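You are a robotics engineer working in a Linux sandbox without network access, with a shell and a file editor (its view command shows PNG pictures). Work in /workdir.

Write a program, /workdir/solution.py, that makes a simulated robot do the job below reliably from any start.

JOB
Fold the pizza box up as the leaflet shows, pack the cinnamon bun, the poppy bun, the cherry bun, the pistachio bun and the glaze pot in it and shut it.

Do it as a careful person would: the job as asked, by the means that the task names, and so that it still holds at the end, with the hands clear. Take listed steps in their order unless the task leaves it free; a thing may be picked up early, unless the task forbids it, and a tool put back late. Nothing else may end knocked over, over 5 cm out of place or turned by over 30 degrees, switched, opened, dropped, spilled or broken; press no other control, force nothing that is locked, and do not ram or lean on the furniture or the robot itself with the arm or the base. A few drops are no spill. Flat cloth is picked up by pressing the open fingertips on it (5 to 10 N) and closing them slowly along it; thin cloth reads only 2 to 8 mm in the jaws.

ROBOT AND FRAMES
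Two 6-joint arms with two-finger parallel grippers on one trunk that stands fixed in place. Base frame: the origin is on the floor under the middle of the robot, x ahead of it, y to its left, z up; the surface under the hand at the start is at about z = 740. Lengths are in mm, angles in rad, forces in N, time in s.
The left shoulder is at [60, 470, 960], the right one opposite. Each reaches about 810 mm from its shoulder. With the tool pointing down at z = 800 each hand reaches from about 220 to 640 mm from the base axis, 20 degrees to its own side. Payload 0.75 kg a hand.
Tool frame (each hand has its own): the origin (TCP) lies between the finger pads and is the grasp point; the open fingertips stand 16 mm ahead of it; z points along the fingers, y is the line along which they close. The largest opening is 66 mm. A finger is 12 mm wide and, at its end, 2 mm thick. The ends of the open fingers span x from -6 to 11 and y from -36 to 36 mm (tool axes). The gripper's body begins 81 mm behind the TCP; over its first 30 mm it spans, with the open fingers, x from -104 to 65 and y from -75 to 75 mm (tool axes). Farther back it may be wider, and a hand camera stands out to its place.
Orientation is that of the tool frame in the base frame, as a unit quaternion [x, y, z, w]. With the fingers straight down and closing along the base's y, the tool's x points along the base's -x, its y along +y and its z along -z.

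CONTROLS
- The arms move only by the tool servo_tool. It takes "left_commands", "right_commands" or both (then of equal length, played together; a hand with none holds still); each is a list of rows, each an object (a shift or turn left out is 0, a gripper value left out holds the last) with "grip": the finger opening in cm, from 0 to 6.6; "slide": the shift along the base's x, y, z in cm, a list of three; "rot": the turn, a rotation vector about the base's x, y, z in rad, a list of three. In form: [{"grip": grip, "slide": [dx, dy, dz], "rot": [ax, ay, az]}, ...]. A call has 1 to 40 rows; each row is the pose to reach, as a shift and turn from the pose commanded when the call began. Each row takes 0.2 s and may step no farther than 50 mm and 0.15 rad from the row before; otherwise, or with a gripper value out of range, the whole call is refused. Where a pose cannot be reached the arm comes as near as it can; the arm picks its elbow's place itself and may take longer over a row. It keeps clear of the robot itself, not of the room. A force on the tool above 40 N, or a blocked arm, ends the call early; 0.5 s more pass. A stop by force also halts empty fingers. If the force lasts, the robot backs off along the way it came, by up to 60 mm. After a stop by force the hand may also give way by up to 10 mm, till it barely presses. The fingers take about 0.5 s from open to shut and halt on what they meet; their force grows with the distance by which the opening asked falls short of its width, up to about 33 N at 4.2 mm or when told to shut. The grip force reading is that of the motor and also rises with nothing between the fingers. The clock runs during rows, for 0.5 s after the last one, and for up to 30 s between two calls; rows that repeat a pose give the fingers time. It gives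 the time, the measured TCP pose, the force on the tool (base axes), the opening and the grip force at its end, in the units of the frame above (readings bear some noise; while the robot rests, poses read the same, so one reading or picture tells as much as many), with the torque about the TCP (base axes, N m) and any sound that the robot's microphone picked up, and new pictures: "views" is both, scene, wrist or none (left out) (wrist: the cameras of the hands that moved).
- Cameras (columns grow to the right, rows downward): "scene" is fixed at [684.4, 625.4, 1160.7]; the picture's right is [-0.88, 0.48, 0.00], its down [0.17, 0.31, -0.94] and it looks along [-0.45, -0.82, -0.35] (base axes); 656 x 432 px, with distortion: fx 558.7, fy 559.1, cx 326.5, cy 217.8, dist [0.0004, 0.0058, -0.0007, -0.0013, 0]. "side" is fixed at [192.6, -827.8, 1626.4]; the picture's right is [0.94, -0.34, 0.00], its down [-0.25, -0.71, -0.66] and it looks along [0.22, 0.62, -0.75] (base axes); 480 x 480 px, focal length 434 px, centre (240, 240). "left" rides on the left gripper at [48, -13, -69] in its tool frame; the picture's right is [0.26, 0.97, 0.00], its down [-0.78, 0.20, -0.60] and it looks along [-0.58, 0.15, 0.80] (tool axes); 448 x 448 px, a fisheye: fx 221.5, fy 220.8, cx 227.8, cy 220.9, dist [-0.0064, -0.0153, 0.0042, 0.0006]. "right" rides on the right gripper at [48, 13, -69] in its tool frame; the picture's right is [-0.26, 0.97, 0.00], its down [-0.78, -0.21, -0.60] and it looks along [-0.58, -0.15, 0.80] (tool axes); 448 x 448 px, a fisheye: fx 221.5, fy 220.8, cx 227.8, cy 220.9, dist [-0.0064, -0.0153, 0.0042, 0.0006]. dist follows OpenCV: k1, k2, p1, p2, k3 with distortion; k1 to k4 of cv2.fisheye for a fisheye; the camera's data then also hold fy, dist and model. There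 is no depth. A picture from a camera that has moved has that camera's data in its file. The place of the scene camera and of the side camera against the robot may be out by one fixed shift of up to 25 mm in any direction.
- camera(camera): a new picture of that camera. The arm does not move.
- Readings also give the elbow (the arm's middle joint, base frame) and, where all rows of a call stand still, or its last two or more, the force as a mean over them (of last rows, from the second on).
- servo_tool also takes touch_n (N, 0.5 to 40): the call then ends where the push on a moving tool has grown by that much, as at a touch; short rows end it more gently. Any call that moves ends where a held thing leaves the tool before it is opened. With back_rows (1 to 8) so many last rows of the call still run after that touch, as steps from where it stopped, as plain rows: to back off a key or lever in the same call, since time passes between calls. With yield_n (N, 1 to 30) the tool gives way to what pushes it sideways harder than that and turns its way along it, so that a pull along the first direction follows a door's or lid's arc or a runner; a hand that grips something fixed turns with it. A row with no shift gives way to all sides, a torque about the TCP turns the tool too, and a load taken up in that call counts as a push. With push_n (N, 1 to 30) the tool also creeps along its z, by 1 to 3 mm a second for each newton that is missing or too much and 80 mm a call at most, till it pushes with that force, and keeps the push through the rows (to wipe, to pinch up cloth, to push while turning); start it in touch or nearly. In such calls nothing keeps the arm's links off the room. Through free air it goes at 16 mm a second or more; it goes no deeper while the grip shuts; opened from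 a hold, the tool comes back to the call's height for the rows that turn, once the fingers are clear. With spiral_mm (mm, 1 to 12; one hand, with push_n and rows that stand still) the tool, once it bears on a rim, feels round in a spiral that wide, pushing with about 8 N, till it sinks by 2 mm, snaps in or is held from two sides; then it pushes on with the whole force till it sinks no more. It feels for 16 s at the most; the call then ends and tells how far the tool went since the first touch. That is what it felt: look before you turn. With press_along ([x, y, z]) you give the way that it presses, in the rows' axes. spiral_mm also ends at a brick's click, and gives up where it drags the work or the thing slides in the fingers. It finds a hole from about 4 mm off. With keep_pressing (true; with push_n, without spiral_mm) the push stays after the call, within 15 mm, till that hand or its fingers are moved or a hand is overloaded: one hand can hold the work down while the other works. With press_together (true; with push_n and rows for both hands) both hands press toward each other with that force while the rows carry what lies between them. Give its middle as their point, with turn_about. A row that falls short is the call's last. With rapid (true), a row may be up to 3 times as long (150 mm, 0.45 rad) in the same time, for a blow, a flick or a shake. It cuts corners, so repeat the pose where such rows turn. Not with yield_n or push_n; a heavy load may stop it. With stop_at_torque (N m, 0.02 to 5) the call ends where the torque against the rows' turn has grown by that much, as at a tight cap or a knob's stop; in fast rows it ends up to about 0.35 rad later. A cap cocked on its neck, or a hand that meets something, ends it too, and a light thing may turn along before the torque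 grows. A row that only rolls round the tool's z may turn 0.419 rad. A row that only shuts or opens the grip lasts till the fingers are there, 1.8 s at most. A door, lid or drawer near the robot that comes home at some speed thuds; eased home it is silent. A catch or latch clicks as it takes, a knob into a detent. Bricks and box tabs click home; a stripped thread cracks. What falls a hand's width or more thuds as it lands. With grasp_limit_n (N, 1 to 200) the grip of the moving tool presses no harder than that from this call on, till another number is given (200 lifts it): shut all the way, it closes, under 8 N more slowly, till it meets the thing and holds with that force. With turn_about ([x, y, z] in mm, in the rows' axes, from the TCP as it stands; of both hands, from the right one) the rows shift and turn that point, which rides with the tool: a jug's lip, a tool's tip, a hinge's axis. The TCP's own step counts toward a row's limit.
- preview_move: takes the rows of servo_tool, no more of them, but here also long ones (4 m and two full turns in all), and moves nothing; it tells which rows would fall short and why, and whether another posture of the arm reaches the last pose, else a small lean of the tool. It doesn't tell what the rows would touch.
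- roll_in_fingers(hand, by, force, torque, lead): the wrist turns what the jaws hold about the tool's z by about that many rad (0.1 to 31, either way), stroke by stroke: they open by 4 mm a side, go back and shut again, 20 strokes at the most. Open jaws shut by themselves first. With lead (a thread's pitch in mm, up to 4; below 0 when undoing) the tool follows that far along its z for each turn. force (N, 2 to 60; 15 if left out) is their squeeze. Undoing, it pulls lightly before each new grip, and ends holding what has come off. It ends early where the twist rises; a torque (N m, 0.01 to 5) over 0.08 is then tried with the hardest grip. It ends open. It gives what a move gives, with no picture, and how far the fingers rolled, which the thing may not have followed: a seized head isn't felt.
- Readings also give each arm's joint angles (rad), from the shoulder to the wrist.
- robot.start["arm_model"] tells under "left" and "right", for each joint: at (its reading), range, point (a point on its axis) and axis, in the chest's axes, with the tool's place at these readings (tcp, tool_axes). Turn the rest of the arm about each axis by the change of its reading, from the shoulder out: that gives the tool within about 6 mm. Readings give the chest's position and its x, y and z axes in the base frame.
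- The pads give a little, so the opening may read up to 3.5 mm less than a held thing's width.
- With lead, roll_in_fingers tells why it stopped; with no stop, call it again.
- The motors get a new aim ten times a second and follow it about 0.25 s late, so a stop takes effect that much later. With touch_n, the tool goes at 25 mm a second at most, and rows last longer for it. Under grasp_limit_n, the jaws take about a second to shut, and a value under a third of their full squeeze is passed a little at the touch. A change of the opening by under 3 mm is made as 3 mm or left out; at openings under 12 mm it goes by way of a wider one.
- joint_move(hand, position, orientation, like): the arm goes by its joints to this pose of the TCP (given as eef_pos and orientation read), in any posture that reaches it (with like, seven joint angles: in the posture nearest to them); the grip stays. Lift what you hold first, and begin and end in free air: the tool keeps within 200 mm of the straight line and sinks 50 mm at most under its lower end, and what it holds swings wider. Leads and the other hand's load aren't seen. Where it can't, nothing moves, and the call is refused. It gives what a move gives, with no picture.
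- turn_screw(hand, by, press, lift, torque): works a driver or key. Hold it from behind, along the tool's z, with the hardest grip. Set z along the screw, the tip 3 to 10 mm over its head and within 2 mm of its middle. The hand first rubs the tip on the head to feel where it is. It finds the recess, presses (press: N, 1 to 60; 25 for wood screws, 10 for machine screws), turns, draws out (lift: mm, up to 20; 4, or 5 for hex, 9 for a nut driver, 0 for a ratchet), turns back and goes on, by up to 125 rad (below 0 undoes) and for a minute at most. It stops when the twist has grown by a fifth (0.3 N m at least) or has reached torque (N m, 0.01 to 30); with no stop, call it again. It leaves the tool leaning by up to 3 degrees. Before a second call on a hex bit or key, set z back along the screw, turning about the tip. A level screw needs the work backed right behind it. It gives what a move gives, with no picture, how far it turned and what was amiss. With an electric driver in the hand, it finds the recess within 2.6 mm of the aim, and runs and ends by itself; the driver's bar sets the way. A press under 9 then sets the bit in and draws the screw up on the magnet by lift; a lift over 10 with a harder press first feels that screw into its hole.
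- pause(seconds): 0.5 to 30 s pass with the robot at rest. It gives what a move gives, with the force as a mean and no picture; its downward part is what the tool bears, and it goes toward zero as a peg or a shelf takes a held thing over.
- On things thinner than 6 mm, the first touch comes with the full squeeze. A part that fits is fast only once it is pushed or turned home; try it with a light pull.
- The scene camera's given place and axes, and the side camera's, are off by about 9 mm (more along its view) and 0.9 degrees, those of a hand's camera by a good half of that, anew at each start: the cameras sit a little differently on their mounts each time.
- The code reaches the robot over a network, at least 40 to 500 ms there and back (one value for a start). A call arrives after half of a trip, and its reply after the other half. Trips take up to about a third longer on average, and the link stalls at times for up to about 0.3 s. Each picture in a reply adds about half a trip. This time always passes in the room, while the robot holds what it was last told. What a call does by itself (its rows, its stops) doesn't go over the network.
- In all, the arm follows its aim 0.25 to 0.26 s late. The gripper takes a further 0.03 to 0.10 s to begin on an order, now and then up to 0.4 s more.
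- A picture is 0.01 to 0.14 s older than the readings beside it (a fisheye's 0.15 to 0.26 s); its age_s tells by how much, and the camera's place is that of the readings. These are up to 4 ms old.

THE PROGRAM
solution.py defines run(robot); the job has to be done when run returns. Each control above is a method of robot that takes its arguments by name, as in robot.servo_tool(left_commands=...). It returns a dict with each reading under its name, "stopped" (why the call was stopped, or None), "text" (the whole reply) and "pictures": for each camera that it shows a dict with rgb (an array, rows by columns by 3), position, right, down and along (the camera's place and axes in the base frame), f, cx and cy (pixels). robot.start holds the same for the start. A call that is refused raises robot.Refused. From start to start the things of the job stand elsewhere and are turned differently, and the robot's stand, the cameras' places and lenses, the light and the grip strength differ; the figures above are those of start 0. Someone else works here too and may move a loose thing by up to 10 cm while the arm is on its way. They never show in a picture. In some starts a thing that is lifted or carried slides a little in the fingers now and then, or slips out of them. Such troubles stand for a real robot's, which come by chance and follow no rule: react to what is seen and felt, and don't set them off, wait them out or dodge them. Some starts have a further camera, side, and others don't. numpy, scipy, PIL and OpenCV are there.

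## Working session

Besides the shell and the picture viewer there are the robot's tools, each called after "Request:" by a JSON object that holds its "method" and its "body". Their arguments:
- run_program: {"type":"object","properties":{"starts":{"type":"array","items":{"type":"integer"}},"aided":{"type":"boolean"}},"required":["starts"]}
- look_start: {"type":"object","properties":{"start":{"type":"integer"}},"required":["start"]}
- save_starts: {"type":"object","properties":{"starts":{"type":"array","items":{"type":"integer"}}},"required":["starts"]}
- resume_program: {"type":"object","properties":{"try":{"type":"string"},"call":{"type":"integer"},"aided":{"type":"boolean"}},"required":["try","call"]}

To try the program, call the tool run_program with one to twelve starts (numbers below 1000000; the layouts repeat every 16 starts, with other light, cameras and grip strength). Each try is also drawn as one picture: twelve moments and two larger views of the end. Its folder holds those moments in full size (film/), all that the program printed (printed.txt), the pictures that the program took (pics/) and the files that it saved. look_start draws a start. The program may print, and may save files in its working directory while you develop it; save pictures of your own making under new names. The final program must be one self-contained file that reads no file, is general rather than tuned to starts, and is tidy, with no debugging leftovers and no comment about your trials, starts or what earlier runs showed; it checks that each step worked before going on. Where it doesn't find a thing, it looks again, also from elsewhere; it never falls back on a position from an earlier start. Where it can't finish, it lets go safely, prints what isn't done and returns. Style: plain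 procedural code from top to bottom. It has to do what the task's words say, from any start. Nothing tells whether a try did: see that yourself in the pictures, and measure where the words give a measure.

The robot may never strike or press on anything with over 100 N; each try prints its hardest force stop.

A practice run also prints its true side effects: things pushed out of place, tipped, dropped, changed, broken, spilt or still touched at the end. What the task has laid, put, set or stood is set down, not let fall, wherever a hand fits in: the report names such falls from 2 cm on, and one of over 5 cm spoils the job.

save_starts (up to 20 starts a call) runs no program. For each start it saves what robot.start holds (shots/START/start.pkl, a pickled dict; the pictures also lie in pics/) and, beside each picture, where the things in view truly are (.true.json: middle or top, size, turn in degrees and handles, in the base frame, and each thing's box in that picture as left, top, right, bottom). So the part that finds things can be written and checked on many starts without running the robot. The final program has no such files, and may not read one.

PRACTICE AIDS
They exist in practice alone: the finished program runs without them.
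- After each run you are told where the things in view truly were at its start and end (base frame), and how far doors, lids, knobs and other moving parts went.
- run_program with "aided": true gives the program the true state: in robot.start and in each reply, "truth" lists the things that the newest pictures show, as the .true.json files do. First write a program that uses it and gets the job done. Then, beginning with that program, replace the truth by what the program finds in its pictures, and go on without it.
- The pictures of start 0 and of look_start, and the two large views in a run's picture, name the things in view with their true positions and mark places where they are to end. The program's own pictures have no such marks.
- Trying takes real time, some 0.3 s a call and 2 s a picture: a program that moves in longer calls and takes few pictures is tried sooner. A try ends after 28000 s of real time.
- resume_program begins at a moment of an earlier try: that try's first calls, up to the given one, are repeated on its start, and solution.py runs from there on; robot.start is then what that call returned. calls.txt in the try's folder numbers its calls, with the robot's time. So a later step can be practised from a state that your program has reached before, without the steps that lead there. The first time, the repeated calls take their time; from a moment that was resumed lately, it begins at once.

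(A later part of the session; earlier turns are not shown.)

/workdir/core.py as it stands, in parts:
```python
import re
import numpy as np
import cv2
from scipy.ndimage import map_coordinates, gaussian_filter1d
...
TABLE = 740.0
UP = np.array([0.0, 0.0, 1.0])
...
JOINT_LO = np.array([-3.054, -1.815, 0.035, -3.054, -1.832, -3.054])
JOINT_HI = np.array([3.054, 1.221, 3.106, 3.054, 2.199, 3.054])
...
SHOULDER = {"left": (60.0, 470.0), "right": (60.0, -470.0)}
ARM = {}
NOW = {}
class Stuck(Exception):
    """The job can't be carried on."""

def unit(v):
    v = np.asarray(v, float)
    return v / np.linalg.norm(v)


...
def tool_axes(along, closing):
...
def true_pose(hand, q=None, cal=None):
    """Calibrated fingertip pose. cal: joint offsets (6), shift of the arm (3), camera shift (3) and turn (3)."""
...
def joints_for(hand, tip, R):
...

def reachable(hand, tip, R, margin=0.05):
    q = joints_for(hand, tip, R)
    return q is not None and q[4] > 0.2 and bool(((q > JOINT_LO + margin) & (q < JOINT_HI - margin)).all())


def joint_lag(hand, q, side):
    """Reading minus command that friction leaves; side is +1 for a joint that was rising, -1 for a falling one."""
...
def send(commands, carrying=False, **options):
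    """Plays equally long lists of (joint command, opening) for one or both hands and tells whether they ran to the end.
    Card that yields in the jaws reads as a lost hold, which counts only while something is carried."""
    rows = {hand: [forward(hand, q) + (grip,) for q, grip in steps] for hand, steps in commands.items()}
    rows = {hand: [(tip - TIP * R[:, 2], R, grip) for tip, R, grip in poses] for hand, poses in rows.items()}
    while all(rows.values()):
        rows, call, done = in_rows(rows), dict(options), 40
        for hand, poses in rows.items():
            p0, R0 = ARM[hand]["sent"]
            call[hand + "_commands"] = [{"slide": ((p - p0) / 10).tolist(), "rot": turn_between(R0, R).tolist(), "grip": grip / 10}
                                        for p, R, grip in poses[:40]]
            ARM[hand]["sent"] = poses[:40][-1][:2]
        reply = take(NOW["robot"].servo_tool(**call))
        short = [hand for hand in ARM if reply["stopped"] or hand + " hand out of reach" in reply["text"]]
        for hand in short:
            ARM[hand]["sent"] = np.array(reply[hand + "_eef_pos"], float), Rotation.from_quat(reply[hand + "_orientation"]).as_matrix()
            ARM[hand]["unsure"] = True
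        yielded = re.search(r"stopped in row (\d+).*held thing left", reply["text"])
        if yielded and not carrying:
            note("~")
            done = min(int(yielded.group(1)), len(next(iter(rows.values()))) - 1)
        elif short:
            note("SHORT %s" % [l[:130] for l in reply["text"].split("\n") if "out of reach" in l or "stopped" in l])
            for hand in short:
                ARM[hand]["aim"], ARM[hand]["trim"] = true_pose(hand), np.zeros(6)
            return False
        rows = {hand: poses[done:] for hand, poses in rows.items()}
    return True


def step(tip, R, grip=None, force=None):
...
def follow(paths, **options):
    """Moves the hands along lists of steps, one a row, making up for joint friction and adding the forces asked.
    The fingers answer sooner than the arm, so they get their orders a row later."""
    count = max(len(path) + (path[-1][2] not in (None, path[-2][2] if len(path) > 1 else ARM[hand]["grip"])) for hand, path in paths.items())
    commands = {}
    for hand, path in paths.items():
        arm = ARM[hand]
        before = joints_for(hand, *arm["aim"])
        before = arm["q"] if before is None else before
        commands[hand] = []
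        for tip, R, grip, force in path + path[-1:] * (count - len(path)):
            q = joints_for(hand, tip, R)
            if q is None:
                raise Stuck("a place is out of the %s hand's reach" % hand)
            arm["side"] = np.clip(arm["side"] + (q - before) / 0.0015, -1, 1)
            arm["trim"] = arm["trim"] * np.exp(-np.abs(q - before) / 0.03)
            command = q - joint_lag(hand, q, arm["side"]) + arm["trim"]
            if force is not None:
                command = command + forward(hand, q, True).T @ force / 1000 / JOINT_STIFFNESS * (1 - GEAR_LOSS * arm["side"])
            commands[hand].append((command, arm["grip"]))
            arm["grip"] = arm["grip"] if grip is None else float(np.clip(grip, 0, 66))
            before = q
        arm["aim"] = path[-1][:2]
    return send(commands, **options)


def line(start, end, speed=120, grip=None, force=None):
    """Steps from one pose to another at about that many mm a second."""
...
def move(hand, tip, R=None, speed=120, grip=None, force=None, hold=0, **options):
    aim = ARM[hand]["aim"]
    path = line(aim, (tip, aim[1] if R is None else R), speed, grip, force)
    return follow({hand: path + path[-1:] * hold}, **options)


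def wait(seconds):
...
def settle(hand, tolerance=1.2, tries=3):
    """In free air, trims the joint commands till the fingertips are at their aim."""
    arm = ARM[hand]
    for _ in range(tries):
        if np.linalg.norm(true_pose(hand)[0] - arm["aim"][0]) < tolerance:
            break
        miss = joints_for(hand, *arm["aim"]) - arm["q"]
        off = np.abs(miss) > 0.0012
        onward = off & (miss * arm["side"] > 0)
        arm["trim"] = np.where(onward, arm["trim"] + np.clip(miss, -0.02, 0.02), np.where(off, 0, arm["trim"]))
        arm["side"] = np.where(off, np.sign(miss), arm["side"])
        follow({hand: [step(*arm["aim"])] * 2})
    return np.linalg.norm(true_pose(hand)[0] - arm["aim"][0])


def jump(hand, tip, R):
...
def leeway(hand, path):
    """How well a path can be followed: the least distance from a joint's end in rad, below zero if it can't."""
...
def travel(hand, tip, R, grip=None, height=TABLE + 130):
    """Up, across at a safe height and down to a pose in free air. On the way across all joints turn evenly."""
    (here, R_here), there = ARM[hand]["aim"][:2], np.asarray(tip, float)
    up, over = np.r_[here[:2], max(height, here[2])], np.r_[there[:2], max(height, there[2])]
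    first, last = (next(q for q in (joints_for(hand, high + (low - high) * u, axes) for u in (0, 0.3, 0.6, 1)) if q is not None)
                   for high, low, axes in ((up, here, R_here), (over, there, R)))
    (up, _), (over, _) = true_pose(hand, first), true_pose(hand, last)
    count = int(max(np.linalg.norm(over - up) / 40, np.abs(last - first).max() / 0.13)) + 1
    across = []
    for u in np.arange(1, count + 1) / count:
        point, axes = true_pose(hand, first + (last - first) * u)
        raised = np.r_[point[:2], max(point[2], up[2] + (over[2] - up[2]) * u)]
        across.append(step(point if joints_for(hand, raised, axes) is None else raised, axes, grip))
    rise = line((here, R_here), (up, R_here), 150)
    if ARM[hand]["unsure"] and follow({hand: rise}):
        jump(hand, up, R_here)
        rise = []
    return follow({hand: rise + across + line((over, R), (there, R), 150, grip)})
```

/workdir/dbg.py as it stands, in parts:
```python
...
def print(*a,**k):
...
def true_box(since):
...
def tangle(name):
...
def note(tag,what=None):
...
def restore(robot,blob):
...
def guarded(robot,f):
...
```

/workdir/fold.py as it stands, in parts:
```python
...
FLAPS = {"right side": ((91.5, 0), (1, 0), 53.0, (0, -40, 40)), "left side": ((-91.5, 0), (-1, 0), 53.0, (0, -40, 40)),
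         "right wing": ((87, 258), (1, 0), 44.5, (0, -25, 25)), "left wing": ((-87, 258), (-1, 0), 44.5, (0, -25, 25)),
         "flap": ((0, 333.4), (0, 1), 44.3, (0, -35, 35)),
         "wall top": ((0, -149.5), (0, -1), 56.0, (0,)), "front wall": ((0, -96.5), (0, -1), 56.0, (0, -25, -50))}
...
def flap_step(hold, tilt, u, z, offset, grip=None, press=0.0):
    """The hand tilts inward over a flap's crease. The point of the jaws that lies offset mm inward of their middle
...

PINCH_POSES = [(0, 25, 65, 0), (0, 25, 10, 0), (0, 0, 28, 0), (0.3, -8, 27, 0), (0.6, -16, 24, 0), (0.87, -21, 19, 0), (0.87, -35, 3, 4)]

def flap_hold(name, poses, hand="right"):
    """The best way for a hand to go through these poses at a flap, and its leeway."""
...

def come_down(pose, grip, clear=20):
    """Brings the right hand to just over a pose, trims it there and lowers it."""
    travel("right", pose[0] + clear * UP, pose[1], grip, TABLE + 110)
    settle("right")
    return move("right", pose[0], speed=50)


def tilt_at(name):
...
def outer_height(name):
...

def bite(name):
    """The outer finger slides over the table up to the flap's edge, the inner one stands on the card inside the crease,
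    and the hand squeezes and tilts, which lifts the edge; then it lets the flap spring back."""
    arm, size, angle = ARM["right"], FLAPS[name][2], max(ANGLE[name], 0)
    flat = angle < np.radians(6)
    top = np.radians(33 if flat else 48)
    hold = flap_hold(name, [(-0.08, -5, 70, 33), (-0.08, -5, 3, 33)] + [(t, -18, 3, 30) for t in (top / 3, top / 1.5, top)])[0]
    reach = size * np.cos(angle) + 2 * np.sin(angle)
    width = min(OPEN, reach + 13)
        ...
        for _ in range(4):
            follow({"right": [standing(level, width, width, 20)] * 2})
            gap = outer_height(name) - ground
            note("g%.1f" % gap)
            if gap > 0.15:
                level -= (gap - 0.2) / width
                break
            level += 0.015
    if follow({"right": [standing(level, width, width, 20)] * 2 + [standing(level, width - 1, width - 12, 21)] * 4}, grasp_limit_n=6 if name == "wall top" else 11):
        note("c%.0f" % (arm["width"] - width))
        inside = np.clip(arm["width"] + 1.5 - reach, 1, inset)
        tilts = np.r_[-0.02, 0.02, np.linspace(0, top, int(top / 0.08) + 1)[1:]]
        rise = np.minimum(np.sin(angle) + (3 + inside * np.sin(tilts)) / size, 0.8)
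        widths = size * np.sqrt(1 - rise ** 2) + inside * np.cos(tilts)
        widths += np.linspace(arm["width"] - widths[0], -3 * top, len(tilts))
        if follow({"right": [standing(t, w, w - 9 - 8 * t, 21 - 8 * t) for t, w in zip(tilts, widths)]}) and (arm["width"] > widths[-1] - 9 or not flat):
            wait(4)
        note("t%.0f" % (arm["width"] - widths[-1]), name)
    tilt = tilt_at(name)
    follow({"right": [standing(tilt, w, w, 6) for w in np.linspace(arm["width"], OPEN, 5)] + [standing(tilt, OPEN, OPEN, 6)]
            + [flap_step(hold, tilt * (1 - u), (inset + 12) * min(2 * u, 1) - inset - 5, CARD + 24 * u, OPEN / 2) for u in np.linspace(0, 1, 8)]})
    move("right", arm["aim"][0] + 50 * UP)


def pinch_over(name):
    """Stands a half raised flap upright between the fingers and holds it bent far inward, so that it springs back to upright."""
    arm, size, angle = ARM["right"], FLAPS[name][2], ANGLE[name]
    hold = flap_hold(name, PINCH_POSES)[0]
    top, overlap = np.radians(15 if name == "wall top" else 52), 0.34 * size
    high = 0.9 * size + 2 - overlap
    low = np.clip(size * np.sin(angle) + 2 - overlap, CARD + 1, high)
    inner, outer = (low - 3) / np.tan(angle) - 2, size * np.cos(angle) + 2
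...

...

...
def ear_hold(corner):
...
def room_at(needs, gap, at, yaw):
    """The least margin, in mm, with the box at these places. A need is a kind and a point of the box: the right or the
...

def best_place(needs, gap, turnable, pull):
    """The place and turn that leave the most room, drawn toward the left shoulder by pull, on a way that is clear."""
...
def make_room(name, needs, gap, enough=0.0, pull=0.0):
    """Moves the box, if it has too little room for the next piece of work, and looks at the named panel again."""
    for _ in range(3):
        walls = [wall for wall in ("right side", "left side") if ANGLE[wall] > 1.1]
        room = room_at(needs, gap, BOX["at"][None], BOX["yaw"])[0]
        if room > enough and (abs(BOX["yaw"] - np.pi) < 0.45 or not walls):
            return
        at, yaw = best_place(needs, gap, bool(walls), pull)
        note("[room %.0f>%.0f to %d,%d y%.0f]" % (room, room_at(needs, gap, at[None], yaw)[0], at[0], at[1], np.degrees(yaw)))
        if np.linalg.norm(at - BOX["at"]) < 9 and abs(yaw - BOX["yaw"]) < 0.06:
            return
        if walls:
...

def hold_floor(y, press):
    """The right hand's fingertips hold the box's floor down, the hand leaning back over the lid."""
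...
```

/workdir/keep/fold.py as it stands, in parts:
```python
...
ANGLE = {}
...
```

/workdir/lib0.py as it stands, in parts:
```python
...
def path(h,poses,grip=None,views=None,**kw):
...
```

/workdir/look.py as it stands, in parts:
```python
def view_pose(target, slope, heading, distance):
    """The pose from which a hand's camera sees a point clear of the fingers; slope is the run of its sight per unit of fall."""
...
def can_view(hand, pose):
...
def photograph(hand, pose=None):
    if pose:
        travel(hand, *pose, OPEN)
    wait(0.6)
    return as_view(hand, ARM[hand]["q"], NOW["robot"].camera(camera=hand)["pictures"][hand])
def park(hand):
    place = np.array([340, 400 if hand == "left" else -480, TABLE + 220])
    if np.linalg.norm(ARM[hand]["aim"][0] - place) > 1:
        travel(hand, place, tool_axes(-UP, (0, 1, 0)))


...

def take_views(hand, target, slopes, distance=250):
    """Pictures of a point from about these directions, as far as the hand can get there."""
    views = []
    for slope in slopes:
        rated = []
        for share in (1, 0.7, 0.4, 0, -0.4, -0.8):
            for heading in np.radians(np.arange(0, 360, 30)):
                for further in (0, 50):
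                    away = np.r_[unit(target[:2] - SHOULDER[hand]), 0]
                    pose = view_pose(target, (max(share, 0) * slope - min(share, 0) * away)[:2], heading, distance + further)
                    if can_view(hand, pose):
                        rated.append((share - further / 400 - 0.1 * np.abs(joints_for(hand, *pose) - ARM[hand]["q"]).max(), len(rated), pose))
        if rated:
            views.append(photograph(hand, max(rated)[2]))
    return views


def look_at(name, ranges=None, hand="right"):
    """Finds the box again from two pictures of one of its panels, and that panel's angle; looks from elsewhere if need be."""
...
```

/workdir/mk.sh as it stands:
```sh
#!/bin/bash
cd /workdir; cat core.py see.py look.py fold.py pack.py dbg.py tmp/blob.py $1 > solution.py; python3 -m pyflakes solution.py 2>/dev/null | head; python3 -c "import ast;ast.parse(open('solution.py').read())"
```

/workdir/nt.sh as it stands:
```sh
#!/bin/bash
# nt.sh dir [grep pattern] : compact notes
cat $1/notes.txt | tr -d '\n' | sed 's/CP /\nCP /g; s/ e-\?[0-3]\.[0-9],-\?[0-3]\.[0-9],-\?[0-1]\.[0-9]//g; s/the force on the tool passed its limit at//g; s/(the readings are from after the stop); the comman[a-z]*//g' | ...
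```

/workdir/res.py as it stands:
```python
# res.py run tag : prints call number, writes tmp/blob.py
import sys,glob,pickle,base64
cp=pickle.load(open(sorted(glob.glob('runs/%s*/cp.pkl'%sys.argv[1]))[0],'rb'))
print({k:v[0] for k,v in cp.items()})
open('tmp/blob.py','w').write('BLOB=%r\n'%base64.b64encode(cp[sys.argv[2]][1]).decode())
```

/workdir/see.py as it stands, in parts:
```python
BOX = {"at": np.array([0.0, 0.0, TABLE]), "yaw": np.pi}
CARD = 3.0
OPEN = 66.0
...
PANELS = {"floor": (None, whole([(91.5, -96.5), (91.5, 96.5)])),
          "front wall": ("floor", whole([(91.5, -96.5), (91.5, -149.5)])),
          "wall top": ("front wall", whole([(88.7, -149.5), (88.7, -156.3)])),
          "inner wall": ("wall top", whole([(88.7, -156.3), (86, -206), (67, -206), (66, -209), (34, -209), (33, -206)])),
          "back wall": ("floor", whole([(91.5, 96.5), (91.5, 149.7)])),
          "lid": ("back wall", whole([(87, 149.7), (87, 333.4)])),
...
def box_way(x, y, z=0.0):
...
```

View /workdir/tmp/a.png

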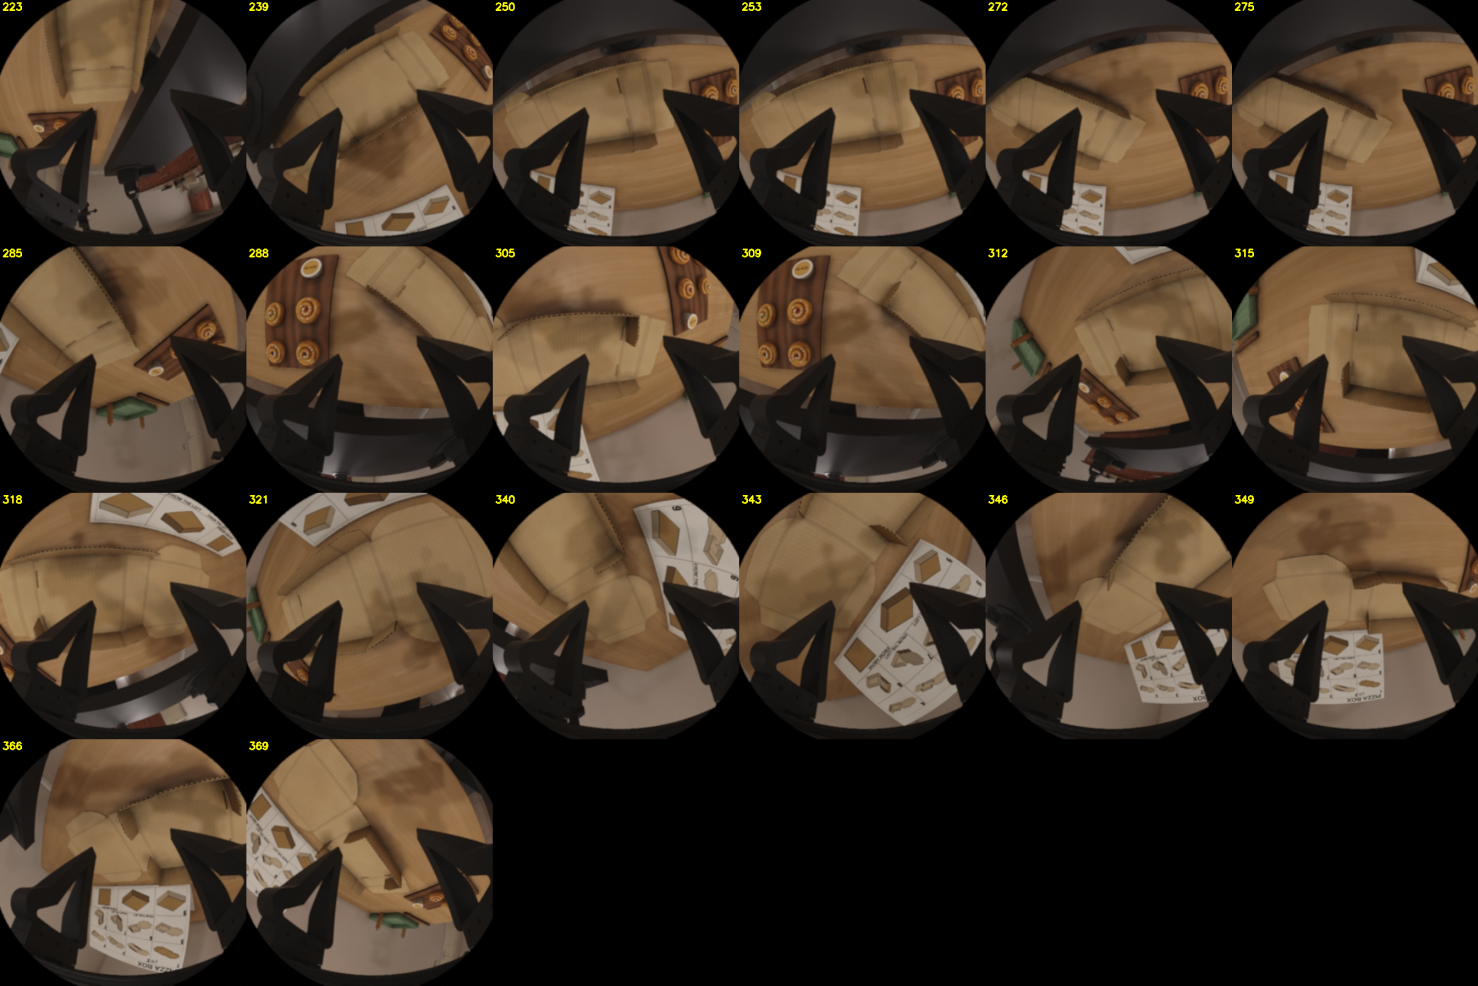

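```bash
cd /workdir; ./nt.sh runs/070_start24 "cal \[|CP (sides|ears)" | cut -c1-1200; for s in 19 27; do ./nt.sh runs/070_start$s "CP (sides|V)" | cut -c1-700; done
```

```text
50 49 43 45 40 49 48 50 47 43 45 43 53 cal [ 0.1  0.4 -0.5 -1.   2.1 -0.6] [ 0.3  0.6 -0.8 -1.4 -2.  -2. ] [-0.2  0.4  0.2] [0.2 0.2 0.2 0.1 0.1 0.1] gauge [-3.3 -0.8] -0.2 
CP sides call 55 t=114 box 346,-216 y149 |rs 0(0) [room -518>45 to 426,-222 y149] | g-0.4 g0.6 c-3 t-13=0 |rs 0(0) g-0.4 g1.0 c-1 t-14=0 |rs 0(0) g-0.0 g1.7 c-3 t-13=0 |rs 1(1) g-0.0 g0.8 c-1 t-14=6 |rs 6(6) c-1 t-7=54 |rs 28(27) c-10 t-16=109 |rs 60(61) r1.8=91 o=141 |rs 84(83) |ls -0(0) [room 28>41 to 414,-216 y180] | g0.9 c-1 t-15=0 |ls -0(0) g-0.6 g0.3 c-1 t-15=5 |ls 4(5) g-1.3 g-0.4 g1.4 c-1 t-15=17 |ls 17(17) c0 t-4=65 |ls 35(34) r1.9=90 o=141 |ls 83(83) 
CP ears call 297 t=591 box 379,-226 y181 |rfe 0(-1) e145/83 |rfe 86(85) |lfe -1(-1) e143/84 |lfe 86(84) |lbe -2(-1) e143/84 |lbe 83(84) |rbe 2(-1) e145/83 |rbe 84(86) 
CP sides call 63 t=135 box 385,-206 y194 |rs -0(0) g1.0 c-9 t-6=36 |rs 17(16) c-1 t-0=79 |rs 43(43) r1.8=90 o=141 |rs 85(83) |ls -1(0) g-0.6 g-0.2 g1.6 c-0 t-15=11 |ls 10(11) c-0 t-6=58 |ls 28(28) c-10 t-16=111 |ls 60(60) r1.8=90 o=141 |ls 85(83) 
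CP V call 288 t=578 box 391,-212 y195 |wt -0(-0) g0.3 c-0 t-12=1/-0 |wt 0(0) g-0.2 g0.9 c-0 t-0=28/14 |wt 9(10) c-1 t-5=49/14 |wt 23(26) c-1 t-17=98/10 |wt 55(56) 
CP sides call 55 t=115 box 367,-158 y193 |rs -0(0) g-0.0 g0.7 c-0 t-14=2 |rs 2(2) g-0.0 g0.8 c-4 t-9=37 |rs 17(17) [room -3>11 to 372,-156 y192] | c-5 t-4=69 |rs 38(37) [room -1>11 to 372,-156 y192] | r2.0=88 o=140 |rs 83(82) |ls 0(0) g1.0 c-10 t-16=6 |ls 6(6) g0.4 c-1 t-12=17 |ls 18(17) c1 t-4=65 |ls 36(36) r2.0=89 o=141 |ls 84(83) f86/7 
CP V call 370 t=728 box 526,-139 y161 |wt 0(0) [room -137>43 to 372,-204 y180] | g-0.2 g1.6 c-0 t-1=27/14 |wt 11(10) c-1 t-4=51/12 |wt 25(25) c-1 t-17=103/7 |wt 58(58) 
```

```bash
cd /workdir; python3 res.py 070_start24 V; cat > tmp/r.py <<'E'
def trial(name,dl,sq,drift,press=20):
    arm, size = ARM["right"], FLAPS[name][2]
    top=np.radians(33)
    hold = flap_hold(name, [(-0.08, -5, 70, 33), (-0.08, -5, 3, 33)] + [(t, -18, 3, 30) for t in (top / 3, top / 1.5, top)])[0]
    reach=size; width=OPEN; inset, level = width - reach, -0.04
    def sliding(u, press): return flap_step(hold, -0.085, reach + u, 0, -width / 2, width, press)
    def standing(tilt, w, grip, press, d=0): return flap_step(hold, tilt, -inset - 5-d, CARD, w / 2, grip, press)
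    come_down(sliding(8, 3), width, 15)
    follow({"right": [sliding(u, 3) for u in (8, 8, 5, 2, -1, -4, -5)] + [sliding(-5, 18)] * 2})
    ground = outer_height(name); print('\n',hold[1:],dl,sq,drift,'gr%.1f'%(ground-TABLE),end=' ')
    for _ in range(4):
        follow({"right": [standing(level, width, width, press)] * 2})
        gap = outer_height(name) - ground
        if gap > 0.15:
            level -= (gap - 0.2) / width
            break
        level += 0.015
    level+=dl
    follow({"right": [standing(level, width, width, press)] * 2 + [standing(level, width - 1, width - 12, press+1)] * 4}, grasp_limit_n=sq)
    w0=arm['width']; print('lv%.0f g%.1f c%.1f'%(level*1000,outer_height(name)-ground,w0-width),end=' ')
    for k,ts in enumerate(((-0.02,),(0.02,),(0.06,),(0.1,))):
        follow({"right": [standing(t, w0, w0 - 9, press+1, drift*(k+1)) for t in ts]*2})
        F=np.array(NOW['reply']['right_force'])@box_way(*FLAPS[name][1])
        print('| %.1f a%.1f w%.1f F%.0f'%(outer_height(name)-ground,tangle(name),arm['width']-w0,F),end=' ')
    follow({"right": [standing(0, OPEN, OPEN, 6)]*4+[flap_step(hold,0,-3,z,OPEN/2) for z in (5,10,25,50)]})
    # press flat again
    tb=true_box(0); BOX['at'],BOX['yaw']=tb
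def go(robot):
    restore(robot,BLOB); look_at('wall top')
    for dl,sq,drift in ((0,6,0),(-0.015,6,0),(0,6,2),(-0.03,6,0),(0,11,0),(-0.015,6,2),(0,6,0),(-0.03,6,2)):
        trial('wall top',dl,sq,drift)
        if tangle('wall top')>1.5:
            p=flap_step(('wall top',1,0,0),0,40,3,0,0,8); come_down(p,0); follow({'right':[p]*3}); move('right',p[0]+50*UP); print('flat %.1f'%tangle('wall top'),end='')
        tb=true_box(0); BOX['at'],BOX['yaw']=tb
def run(robot): guarded(robot,go)
E
./mk.sh tmp/r.py
```

```text
{'sides': 55, 'ears': 297, 'V': 402}
```

Request:
{"method": "resume_program", "body": {"try": "070_start24", "call": 402, "aided": true}}

```text
start 24: the program ran to its end; ended at 977 s after 121 calls; force stops 0; side effects: none; picture: runs/071_start24/film.png
truly, at the start (base frame, mm): pizza box middle [349.0, -216.0, 741.0], turned 149.0 degrees; cinnamon bun middle [318.0, 96.0, 762.0]; pizza box inside top [349.0, -218.0, 743.0], turned 149.0 degrees; poppy bun middle [318.0, 186.0, 762.0]; cherry bun middle [408.0, 97.0, 762.0]; pistachio bun middle [407.0, 186.0, 762.0]; glaze pot middle [498.0, 97.0, 764.0], turned -90.0 degrees; pizza box right side middle [248.0, -156.0, 741.0], turned to 0.0 degrees (shut 90.0, open 0.0); pizza box right front ear middle [310.0, -51.0, 741.0], turned to 0.0 degrees (shut 90.0, open 0.0); dark serving board middle [408.0, 142.0, 745.0], turned -90.0 degrees; pizza box front wall middle [412.0, -110.0, 741.0], turned to -0.0 degrees (shut 90.0, open 0.0); pizza box right back ear middle [185.0, -262.0, 741.0], turned to 0.0 degrees (shut 90.0, open 0.0); pizza box wall top middle [427.0, -84.0, 741.0], turned to -0.0 degrees (shut 90.0, open 0.0); pizza box back wall middle [287.0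, -322.0, 741.0], turned to -0.0 degrees (shut 90.0, open 0.0); pizza box inner wall middle [442.0, -59.0, 741.0], turned to -0.0 degrees (shut 90.0, open 0.0); pizza box left side middle [451.0, -276.0, 741.0], turned to -0.0 degrees (shut 90.0, open 0.0)
truly, at the end (base frame, mm): pizza box middle [393.0, -273.0, 742.0], turned -177.0 degrees; cinnamon bun middle [318.0, 96.0, 762.0]; pizza box inside top [393.0, -274.0, 743.0], turned -177.0 degrees; poppy bun middle [318.0, 186.0, 762.0]; cherry bun middle [408.0, 97.0, 762.0]; pistachio bun middle [407.0, 186.0, 762.0]; glaze pot middle [498.0, 97.0, 764.0], turned -90.0 degrees; pizza box inner wall middle [384.0, -90.0, 742.0], turned to 0.2 degrees (shut 90.0, open 0.0); pizza box wall top middle [386.0, -120.0, 742.0], turned to -0.1 degrees (shut 90.0, open 0.0); pizza box front wall middle [387.0, -150.0, 742.0], turned to -0.0 degrees (shut 90.0, open 0.0); pizza box right front ear middle [322.0, -180.0, 772.0], turned to 84.5 degrees (shut 90.0, open 0.0); pizza box left front ear middle [454.0, -173.0, 772.0], turned to 83.1 degrees (shut 90.0, open 0.0); dark serving board middle [408.0, 142.0, 745.0], turned -90.0 degrees; pizza box right side middle [298.0, -277.0, 768.0], turned to 82.0 degrees (shut 90.0, open 0.0); pizza box left side middle [488.0, -268.0, 768.0], turned to 82.3 degrees (shut 90.0, open 0.0); pizza box right back ear middle [331.0, -372.0, 772.0], turned to 84.8 degrees (shut 90.0, open 0.0)
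truly, parts that move: pizza box right side turns from 90 (shut) to 0 (open) degrees: 0 at the start, 0 to 141.4 on the way, 82 at the end; pizza box right front ear turns from 90 (shut) to 0 (open) degrees: 0 at the start, -11 to 145.3 on the way, 84.5 at the end; pizza box front wall turns from 90 (shut) to 0 (open) degrees: -0 at the start, -0.3 to 0.4 on the way, -0 at the end; pizza box right back ear turns from 90 (shut) to 0 (open) degrees: 0 at the start, -11.3 to 145.3 on the way, 84.8 at the end; pizza box wall top turns from 90 (shut) to 0 (open) degrees: -0 at the start, -0.6 to 5.2 on the way, -0.1 at the end; pizza box back wall turns from 90 (shut) to 0 (open) degrees: -0 at the start, -0 to 0.2 on the way, 0 at the end; pizza box inner wall turns from 90 (shut) to 0 (open) degrees: -0 at the start, -0.3 to 7 on the way, 0.2 at the end; pizza box left side turns from 90 (shut) to 0 (open) degrees: -0 at the start, -0 to 141.3 on the way, 82.3 at the end
```

```bash
cd /workdir; cat runs/071*/notes.txt
```

```text
|wt 1(-0) f103/1 e-0.8,-0.1,0.1 
 (1, 0, 0) 0 6 0 gr-2.0 lv-44 g0.8 c-0.5 | 1.6 a1.6 w0.0 F11 | 4.5 a4.0 w-0.1 F13 | 6.5 a6.5 w-0.3 F13 | 9.8 a9.3 w-0.3 F11 flat -0.0
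 (1, 0, 0) -0.015 6 0 gr-1.0 lv-48 g-0.9 c-6.2 | 1.5 a2.0 w-0.1 F12 | 3.6 a4.3 w-0.1 F16 | 6.2 a6.7 w-0.3 F14 | 7.9 a9.0 w-0.3 F14 flat 0.0
 (1, 0, 0) 0 6 2 gr-1.5 lv-32 g-0.1 c-5.0 | 2.0 a2.2 w0.0 F12 | 4.2 a4.5 w-0.1 F16 | 6.8 a6.9 w-0.2 F16 | 9.6 a9.2 w-0.2 F14 flat 0.0
 (1, 0, 0) -0.03 6 0 gr-1.7 lv-77 g-0.4 c-11.0 | 2.2 a0.7 w-5.1 F15 | 4.8 a2.7 w-5.1 F16 | 6.3 a0.7 w-7.6 F12 | 7.6 a0.7 w-7.8 F13 
 (1, 0, 0) 0 11 0 gr-1.1 lv-26 g0.3 c-11.0 | 1.3 a2.4 w-0.2 F11 | 2.8 a4.7 w-0.2 F13 | 5.8 a6.8 w-0.2 F13 | 7.9 a8.9 w-0.4 F12 
 (1, 0, 0) -0.015 6 2 gr-0.8 lv-47 g-1.1 c-9.3 | 1.2 a0.6 w-5.4 F13 | 3.6 a2.9 w-5.6 F16 | 5.0 a4.9 w-5.6 F14 | 7.1 a7.1 w-5.6 F15 
 (1, 0, 0) 0 6 0 gr-1.6 lv-40 g0.1 c-10.6 | 1.8 a0.8 w-4.3 F7 | 2.8 a2.6 w-4.3 F9 | 6.0 a4.7 w-4.4 F9 | 7.4 a6.8 w-4.4 F8 
 (1, 0, 0) -0.03 6 2 gr-1.3 lv-72 g-0.3 c-11.2 | 2.1 a0.1 w-7.7 F7 | 4.0 a0.1 w-9.0 F13 | 5.9 a0.0 w-9.2 F16 | 7.9 a0.1 w-9.2 F15 
```

```bash
cd /workdir
python3 - <<'E'
import re
def sub(s,a,b,n=1):
    assert s.count(a)>=1,a
    return s.replace(a,b) if n==0 else s.replace(a,b,n)
s=open('core.py').read()
s=sub(s,'''def unit(v):''','''class Hindered(Exception):
    """A move was stopped, or is beyond the arm."""


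def unit(v):''')
s=sub(s,''' for one or both hands and tells whether they ran to the end.''',''' for one or both hands.''')
s=sub(s,'''            return False
        rows = {hand: poses[done:] for hand, poses in rows.items()}
    return True
''','''            raise Hindered
        rows = {hand: poses[done:] for hand, poses in rows.items()}
''')
s=sub(s,'''                raise Stuck("a place is out of the %s hand's reach" % hand)''','''                note("NOREACH")
                raise Hindered''')
s=sub(s,'''    return send(commands, **options)''','''    send(commands, **options)''')
s=sub(s,'''    return follow({hand: path + path[-1:] * hold}, **options)''','''    follow({hand: path + path[-1:] * hold}, **options)''')
s=sub(s,'''            break
        miss = joints_for''','''            return
        miss = joints_for''')
s=sub(s,'''    return np.linalg.norm(true_pose(hand)[0] - arm["aim"][0])

''','''
''')
s=sub(s,'''    first, last = (next(q for q in (joints_for(hand, high + (low - high) * u, axes) for u in (0, 0.3, 0.6, 1)) if q is not None)
                   for high, low, axes in ((up, here, R_here), (over, there, R)))
''','''    first, last = (next((q for q in (joints_for(hand, high + (low - high) * u, axes) for u in (0, 0.3, 0.6, 1)) if q is not None), None)
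                   for high, low, axes in ((up, here, R_here), (over, there, R)))
    if first is None or last is None:
        raise Hindered
''')
s=sub(s,'''    if ARM[hand]["unsure"] and follow({hand: rise}):
        jump''','''    if ARM[hand]["unsure"]:
        follow({hand: rise})
        jump''')
s=sub(s,'''    return follow({hand: rise + across + line((over, R), (there, R), 150, grip)})
''','''    follow({hand: rise + across + line((over, R), (there, R), 150, grip)})


def draw_back(hand):
    """A hand that is down at its work opens a little and backs out, along its fingers or else by the shoulder."""
    arm = ARM[hand]
    tip, R = arm["aim"] = true_pose(hand)
    for end in ((tip - 50 * R[:, 2], R), true_pose(hand, arm["q"] - [0, 0.12, 0, 0, 0, 0])) if tip[2] < TABLE + 200 else ():
        with suppress(Hindered):
            return follow({hand: [step(*arm["aim"], arm["width"] + 12)] * 4 + line(arm["aim"], end, 50)})


def attempt(work, *details):
    """Does a piece of work and tells whether it ran to its end; if not, the hands draw back."""
    with suppress(Hindered):
        work(*details)
        return True
    for hand in ("right", "left"):
        draw_back(hand)
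    return False
''')
s=sub(s,'import re\n','import re\nfrom contextlib import suppress\n')
s=sub(s,'''def reachable(hand, tip, R, margin=0.05):
    q = joints_for(hand, tip, R)
    return q is not None and q[4] > 0.2 and bool(((q > JOINT_LO + margin) & (q < JOINT_HI - margin)).all())


''','')
open('core.py','w').write(s)

s=open('look.py').read()
s=sub(s,'''        travel(hand, *pose, OPEN)
''','''        attempt(travel, hand, *pose, OPEN)
''')
s=sub(s,'''    if np.linalg.norm(ARM[hand]["aim"][0] - place) > 1:
        travel(hand, place, tool_axes(-UP, (0, 1, 0)))
''','''    for _ in range(3):
        if np.linalg.norm(ARM[hand]["aim"][0] - place) > 1:
            attempt(travel, hand, place, tool_axes(-UP, (0, 1, 0)))


def use_hand(hand):
    park("left" if hand == "right" else "right")
    return hand
''')
a=s.index('def take_views'); b=s.index('def look_at')
s=s[:a]+'''def take_views(hand, target, slopes, distance=250):
    """Pictures of a point from about these directions, or from the nearest different ones that the hand can get to."""
    views, used = [], []
    shifts = sorted(product(np.arange(-6, 7) / 4, repeat=2), key=np.linalg.norm)
    for wanted in slopes:
        for slope in wanted[:2] + shifts:
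            if np.linalg.norm(slope) < 1.1 and all(np.linalg.norm(slope - other) > 0.5 for other in used):
                poses = [view_pose(target, slope, heading, distance + further) for heading in np.arange(12) * np.pi / 6 for further in (0, 50)]
                poses = [pose for pose in poses if can_view(hand, pose)]
                if poses:
                    views.append(photograph(hand, min(poses, key=lambda pose: pose[0][2] / 400 + np.abs(joints_for(hand, *pose) - ARM[hand]["q"]).max() / 10)))
                    used.append(slope)
                    break
    return views


'''+s[b:]
open('look.py','w').write(s)
s=open('core.py').read()
s=sub(s,'from contextlib import suppress\n','from contextlib import suppress\nfrom itertools import product\n')
open('core.py','w').write(s)

s=open('fold.py').read()
a=s.index('PINCH_POSES ='); b=s.index('def come_down')
s=s[:a]+'''def bite_poses(top):
    return [(-0.08, -5, 70, 33), (-0.08, -5, 3, 33)] + [(t, -18, 3, 30) for t in (top / 3, top / 1.5, top)]


def pinch_poses(top):
    return [(0, 25, 65, 0), (0, 25, 10, 0)] + [(t, -r * np.sin(t), r * np.cos(t), 0) for t, r in ((0, 28), (top / 2, 28), (top, 28), (top - 0.8, 85))]


def flap_hold(name, poses, hand="right"):
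    """The best way for a hand to go through these poses at a flap, and its leeway."""
    best = (-np.inf, -1.0, None)
    for lean, along, flip in product((0, -0.17, 0.17, -0.35, 0.35, -0.5, 0.5), FLAPS[name][3], (1, -1)):
        hold, cost = (name, flip, lean, along), 0.15 * abs(lean) + abs(along) / 2000
        if best[0] <= 0.12 - cost:
            room = leeway(hand, (flap_step(hold, *pose) for pose in poses))
            best = max(best, (min(room, 0.12) - cost, room, hold))
    return best[2], best[1]


'''+s[b:]
s=sub(s,'''    return move("right", pose[0], speed=50)''','''    move("right", pose[0], speed=50)''')
s=sub(s,'def bite(name):','def bite(name, squeeze):')
s=sub(s,'''flap_hold(name, [(-0.08, -5, 70, 33), (-0.08, -5, 3, 33)] + [(t, -18, 3, 30) for t in (top / 3, top / 1.5, top)])[0]''','flap_hold(name, bite_poses(top))[0]')
a=s.index('    if follow({"right": [standing(level, width, width, 20)] * 2 + ['); b=s.index('    tilt = tilt_at(name)\n')
s=s[:a]+'''    follow({"right": [standing(level, width, width, 20)] * 2 + [standing(level, width - 1, width - 12, 21)] * 4}, grasp_limit_n=squeeze)
    note("c%.0f" % (arm["width"] - width))
    inside = np.clip(arm["width"] + 1.5 - reach, 1, inset)
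    tilts = np.r_[-0.02, 0.02, np.linspace(0, top, int(top / 0.08) + 1)[1:]]
    rise = np.minimum(np.sin(angle) + (3 + inside * np.sin(tilts)) / size, 0.8)
    widths = size * np.sqrt(1 - rise ** 2) + inside * np.cos(tilts)
    widths += np.linspace(arm["width"] - widths[0], -3 * top, len(tilts))
    follow({"right": [standing(t, w, w - 9 - 8 * t, 21 - 8 * t) for t, w in zip(tilts, widths)]})
    if arm["width"] > widths[-1] - 9 or not flat:
        wait(4)
    note("t%.0f" % (arm["width"] - widths[-1]), name)
'''+s[b:]
s=sub(s,'def pinch_over(name):','def pinch_over(name, top):')
s=sub(s,'''    hold = flap_hold(name, PINCH_POSES)[0]
    top, overlap = np.radians(15 if name == "wall top" else 52), 0.34 * size
    high = 0.9 * size + 2 - overlap
''','''    hold, overlap = flap_hold(name, pinch_poses(top))[0], 0.34 * size
    high = max(0.9 * size + 2 - overlap, 30)
''')
a=s.index('def best_place'); b=s.index('def hold_floor')
s=s[:a]+'''def best_place(needs, gap, ease, turnable, pull):
    """The place and turn that leave the most room and ease, drawn toward the left shoulder by pull, on a way that is clear."""
    old, rates = dict(BOX), []
    places = np.stack(np.meshgrid(np.arange(300, 540, 6.0), np.arange(-420, 60, 6.0), [TABLE]), -1).reshape(-1, 3)
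    yaws = np.pi + np.radians(np.arange(-18, 25, 6)) if turnable else np.array([old["yaw"]])
    cramped = min(room_at([], 3, old["at"][None], old["yaw"])[0], 0)
    for yaw in yaws:
        way = np.min([room_at([], 3, old["at"] + (places - old["at"]) * u, old["yaw"] + (yaw - old["yaw"]) * u) for u in (0.25, 0.5, 0.75)], 0)
        rates.append(np.minimum(room_at(needs, gap, places, yaw), 5 if pull else 40) + 3 * np.minimum(way - cramped, 0) - 25 * abs(yaw - np.pi)
                     - 0.02 * np.linalg.norm(places - old["at"], axis=1) - pull * np.linalg.norm(places[:, :2] - SHOULDER["left"], axis=1))
    rates, tried = np.array(rates), []
    while len(tried) < 80 and rates.max() > max(tried, default=[-np.inf])[0]:
        i, j = np.unravel_index(rates.argmax(), rates.shape)
        BOX.update(at=places[j], yaw=yaws[i])
        tried.append((rates[i, j] + 250 * min(ease() - 0.12, 0), i, j))
        rates[np.hypot(100 * (yaws - yaws[i])[:, None], np.linalg.norm(places - places[j], axis=1)) < 17] = -np.inf
    BOX.update(old)
    return places[max(tried)[2]].copy(), yaws[max(tried)[1]]


def make_room(name, needs, gap, ease, enough=0.0, pull=0.0):
    """Moves the box, if it has too little room or the arms too little ease for the next piece of work, and looks at the
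    named panel again."""
    for _ in range(3):
        walls = [wall for wall in ("right side", "left side") if ANGLE[wall] > 1.1]
        room = room_at(needs, gap, BOX["at"][None], BOX["yaw"])[0]
        if room > enough and ease() > 0.04 and (abs(BOX["yaw"] - np.pi) < 0.45 or not walls):
            return
        at, yaw = best_place(needs, gap, ease, bool(walls), pull)
        note("[room %.0f,%.2f>%.0f to %d,%d y%.0f]" % (room, ease(), room_at(needs, gap, at[None], yaw)[0], at[0], at[1], np.degrees(yaw)))
        if np.linalg.norm(at - BOX["at"]) < 10 and abs(yaw - BOX["yaw"]) < 0.06:
            return
        if walls:
            attempt(slide_box, walls, at, yaw)
        else:
            attempt(drag_box, at)
        look_at(name, {})


def raise_flap(name, least, top, squeeze):
    """Works at a flap, by the means that suits its angle, till it keeps at least that many degrees. A pinch tilts it top
    degrees past upright; the squeeze of the bites grows for as long as they don't lift it."""
    crease, out, size = np.array(FLAPS[name][0]), np.array(FLAPS[name][1]), FLAPS[name][2]
    needs = [("right", *crease), ("right", *crease + 0.6 * size * out), ("inside", *crease + (size + 14) * out), ("clear", *crease + (size + 36) * out)]
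    enough, force, top = 0, squeeze, np.radians(top)
    look_at(name, {name: (0, 30)})
    for _ in range(16):
        low = ANGLE[name] < np.radians(29)
        make_room(name, needs, 18, lambda: min(flap_hold(name, poses)[1] for poses in [pinch_poses(top)] + low * [bite_poses(0.84)]), enough)
        enough = 0 if (attempt(bite, name, force) if low else attempt(pinch_over, name, top)) else 35
        look_at(name)
        if ANGLE[name] > np.radians(least):
            return
        force = min(1.13 * force, 16) if ANGLE[name] < np.radians(6) else squeeze
        least -= 0 if low else 0.4
    raise Stuck("the %s does not stay up" % name)


def turn_ear_in(name):
    corner, enough = (1 if "right" in name else -1, 1 if "back" in name else -1), 0
    needs = [("right", 65 * corner[0], 52 * corner[1]), ("clear", 150 * corner[0], 80 * corner[1])]
    for _ in range(5):
        make_room(name, needs, 8, lambda: ear_hold(corner)[1], enough)
        enough = 0 if attempt(fold_ear, corner) else 35
        look_at(name, {name: (-9, 105), PANELS[name][0]: (60, 96)})
        if ANGLE[name] > np.radians(72):
            return
    raise Stuck("the %s does not stay in" % name)


'''+s[b:]
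open('fold.py','w').write(s)
E
sed -n '/^def hold_floor/,$p' fold.py | head -5; cat tmp/t7.py
```

```text
def hold_floor(y, press):
    """The right hand's fingertips hold the box's floor down, the hand leaning back over the lid."""
    rated = []
    for lean in (0.5, 0.35):
        R = tool_axes(box_way(0, -np.sin(lean), -np.cos(lean)), box_way(1, 0))
exec(open('/workdir/off.py').read())
for run in sys.argv[1:]:
    L=load_log(run); NOW['usual fit']=.47; out=[]
    for i,a in enumerate(L):
        if 'ranges' not in a or i<20: continue
        ARM[a['hand']]['cal']=a['cal'].copy(); vs=[view_of(b) for b in L[i-a['nviews']+1:i+1]]
        BOX['at'],BOX['yaw']=a['box'][0].copy(),a['box'][1]; ANGLE.update(a['angle'])
        T=a['truth']; A={alias(k):t['now'] for k,t in T.items() if 'now' in t}
        for n in a['ranges']:
            if A[n]>75 and n!='wall top': ANGLE[n]=np.radians(84)
        t=time.time(); ok=track(vs,a['ranges']); c=a['gauge'][0]+a['gauge'][1]*complex(*T['pizza box']['centre'][:2])
        e=abs(c-complex(*BOX['at'][:2])); da=[round(np.degrees(ANGLE[n])-A[n]) for n in a['ranges']]
        if NOW['fit'][1]>1 or e>4 or not ok or any(abs(d)>5 for d in da): print(run,i,a['tag'],ok,'f%.2f/%d'%NOW['fit'],'e%.1f'%e,T['pizza box']['call']>=a['since'],da,'%.0fs'%(time.time()-t))
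```

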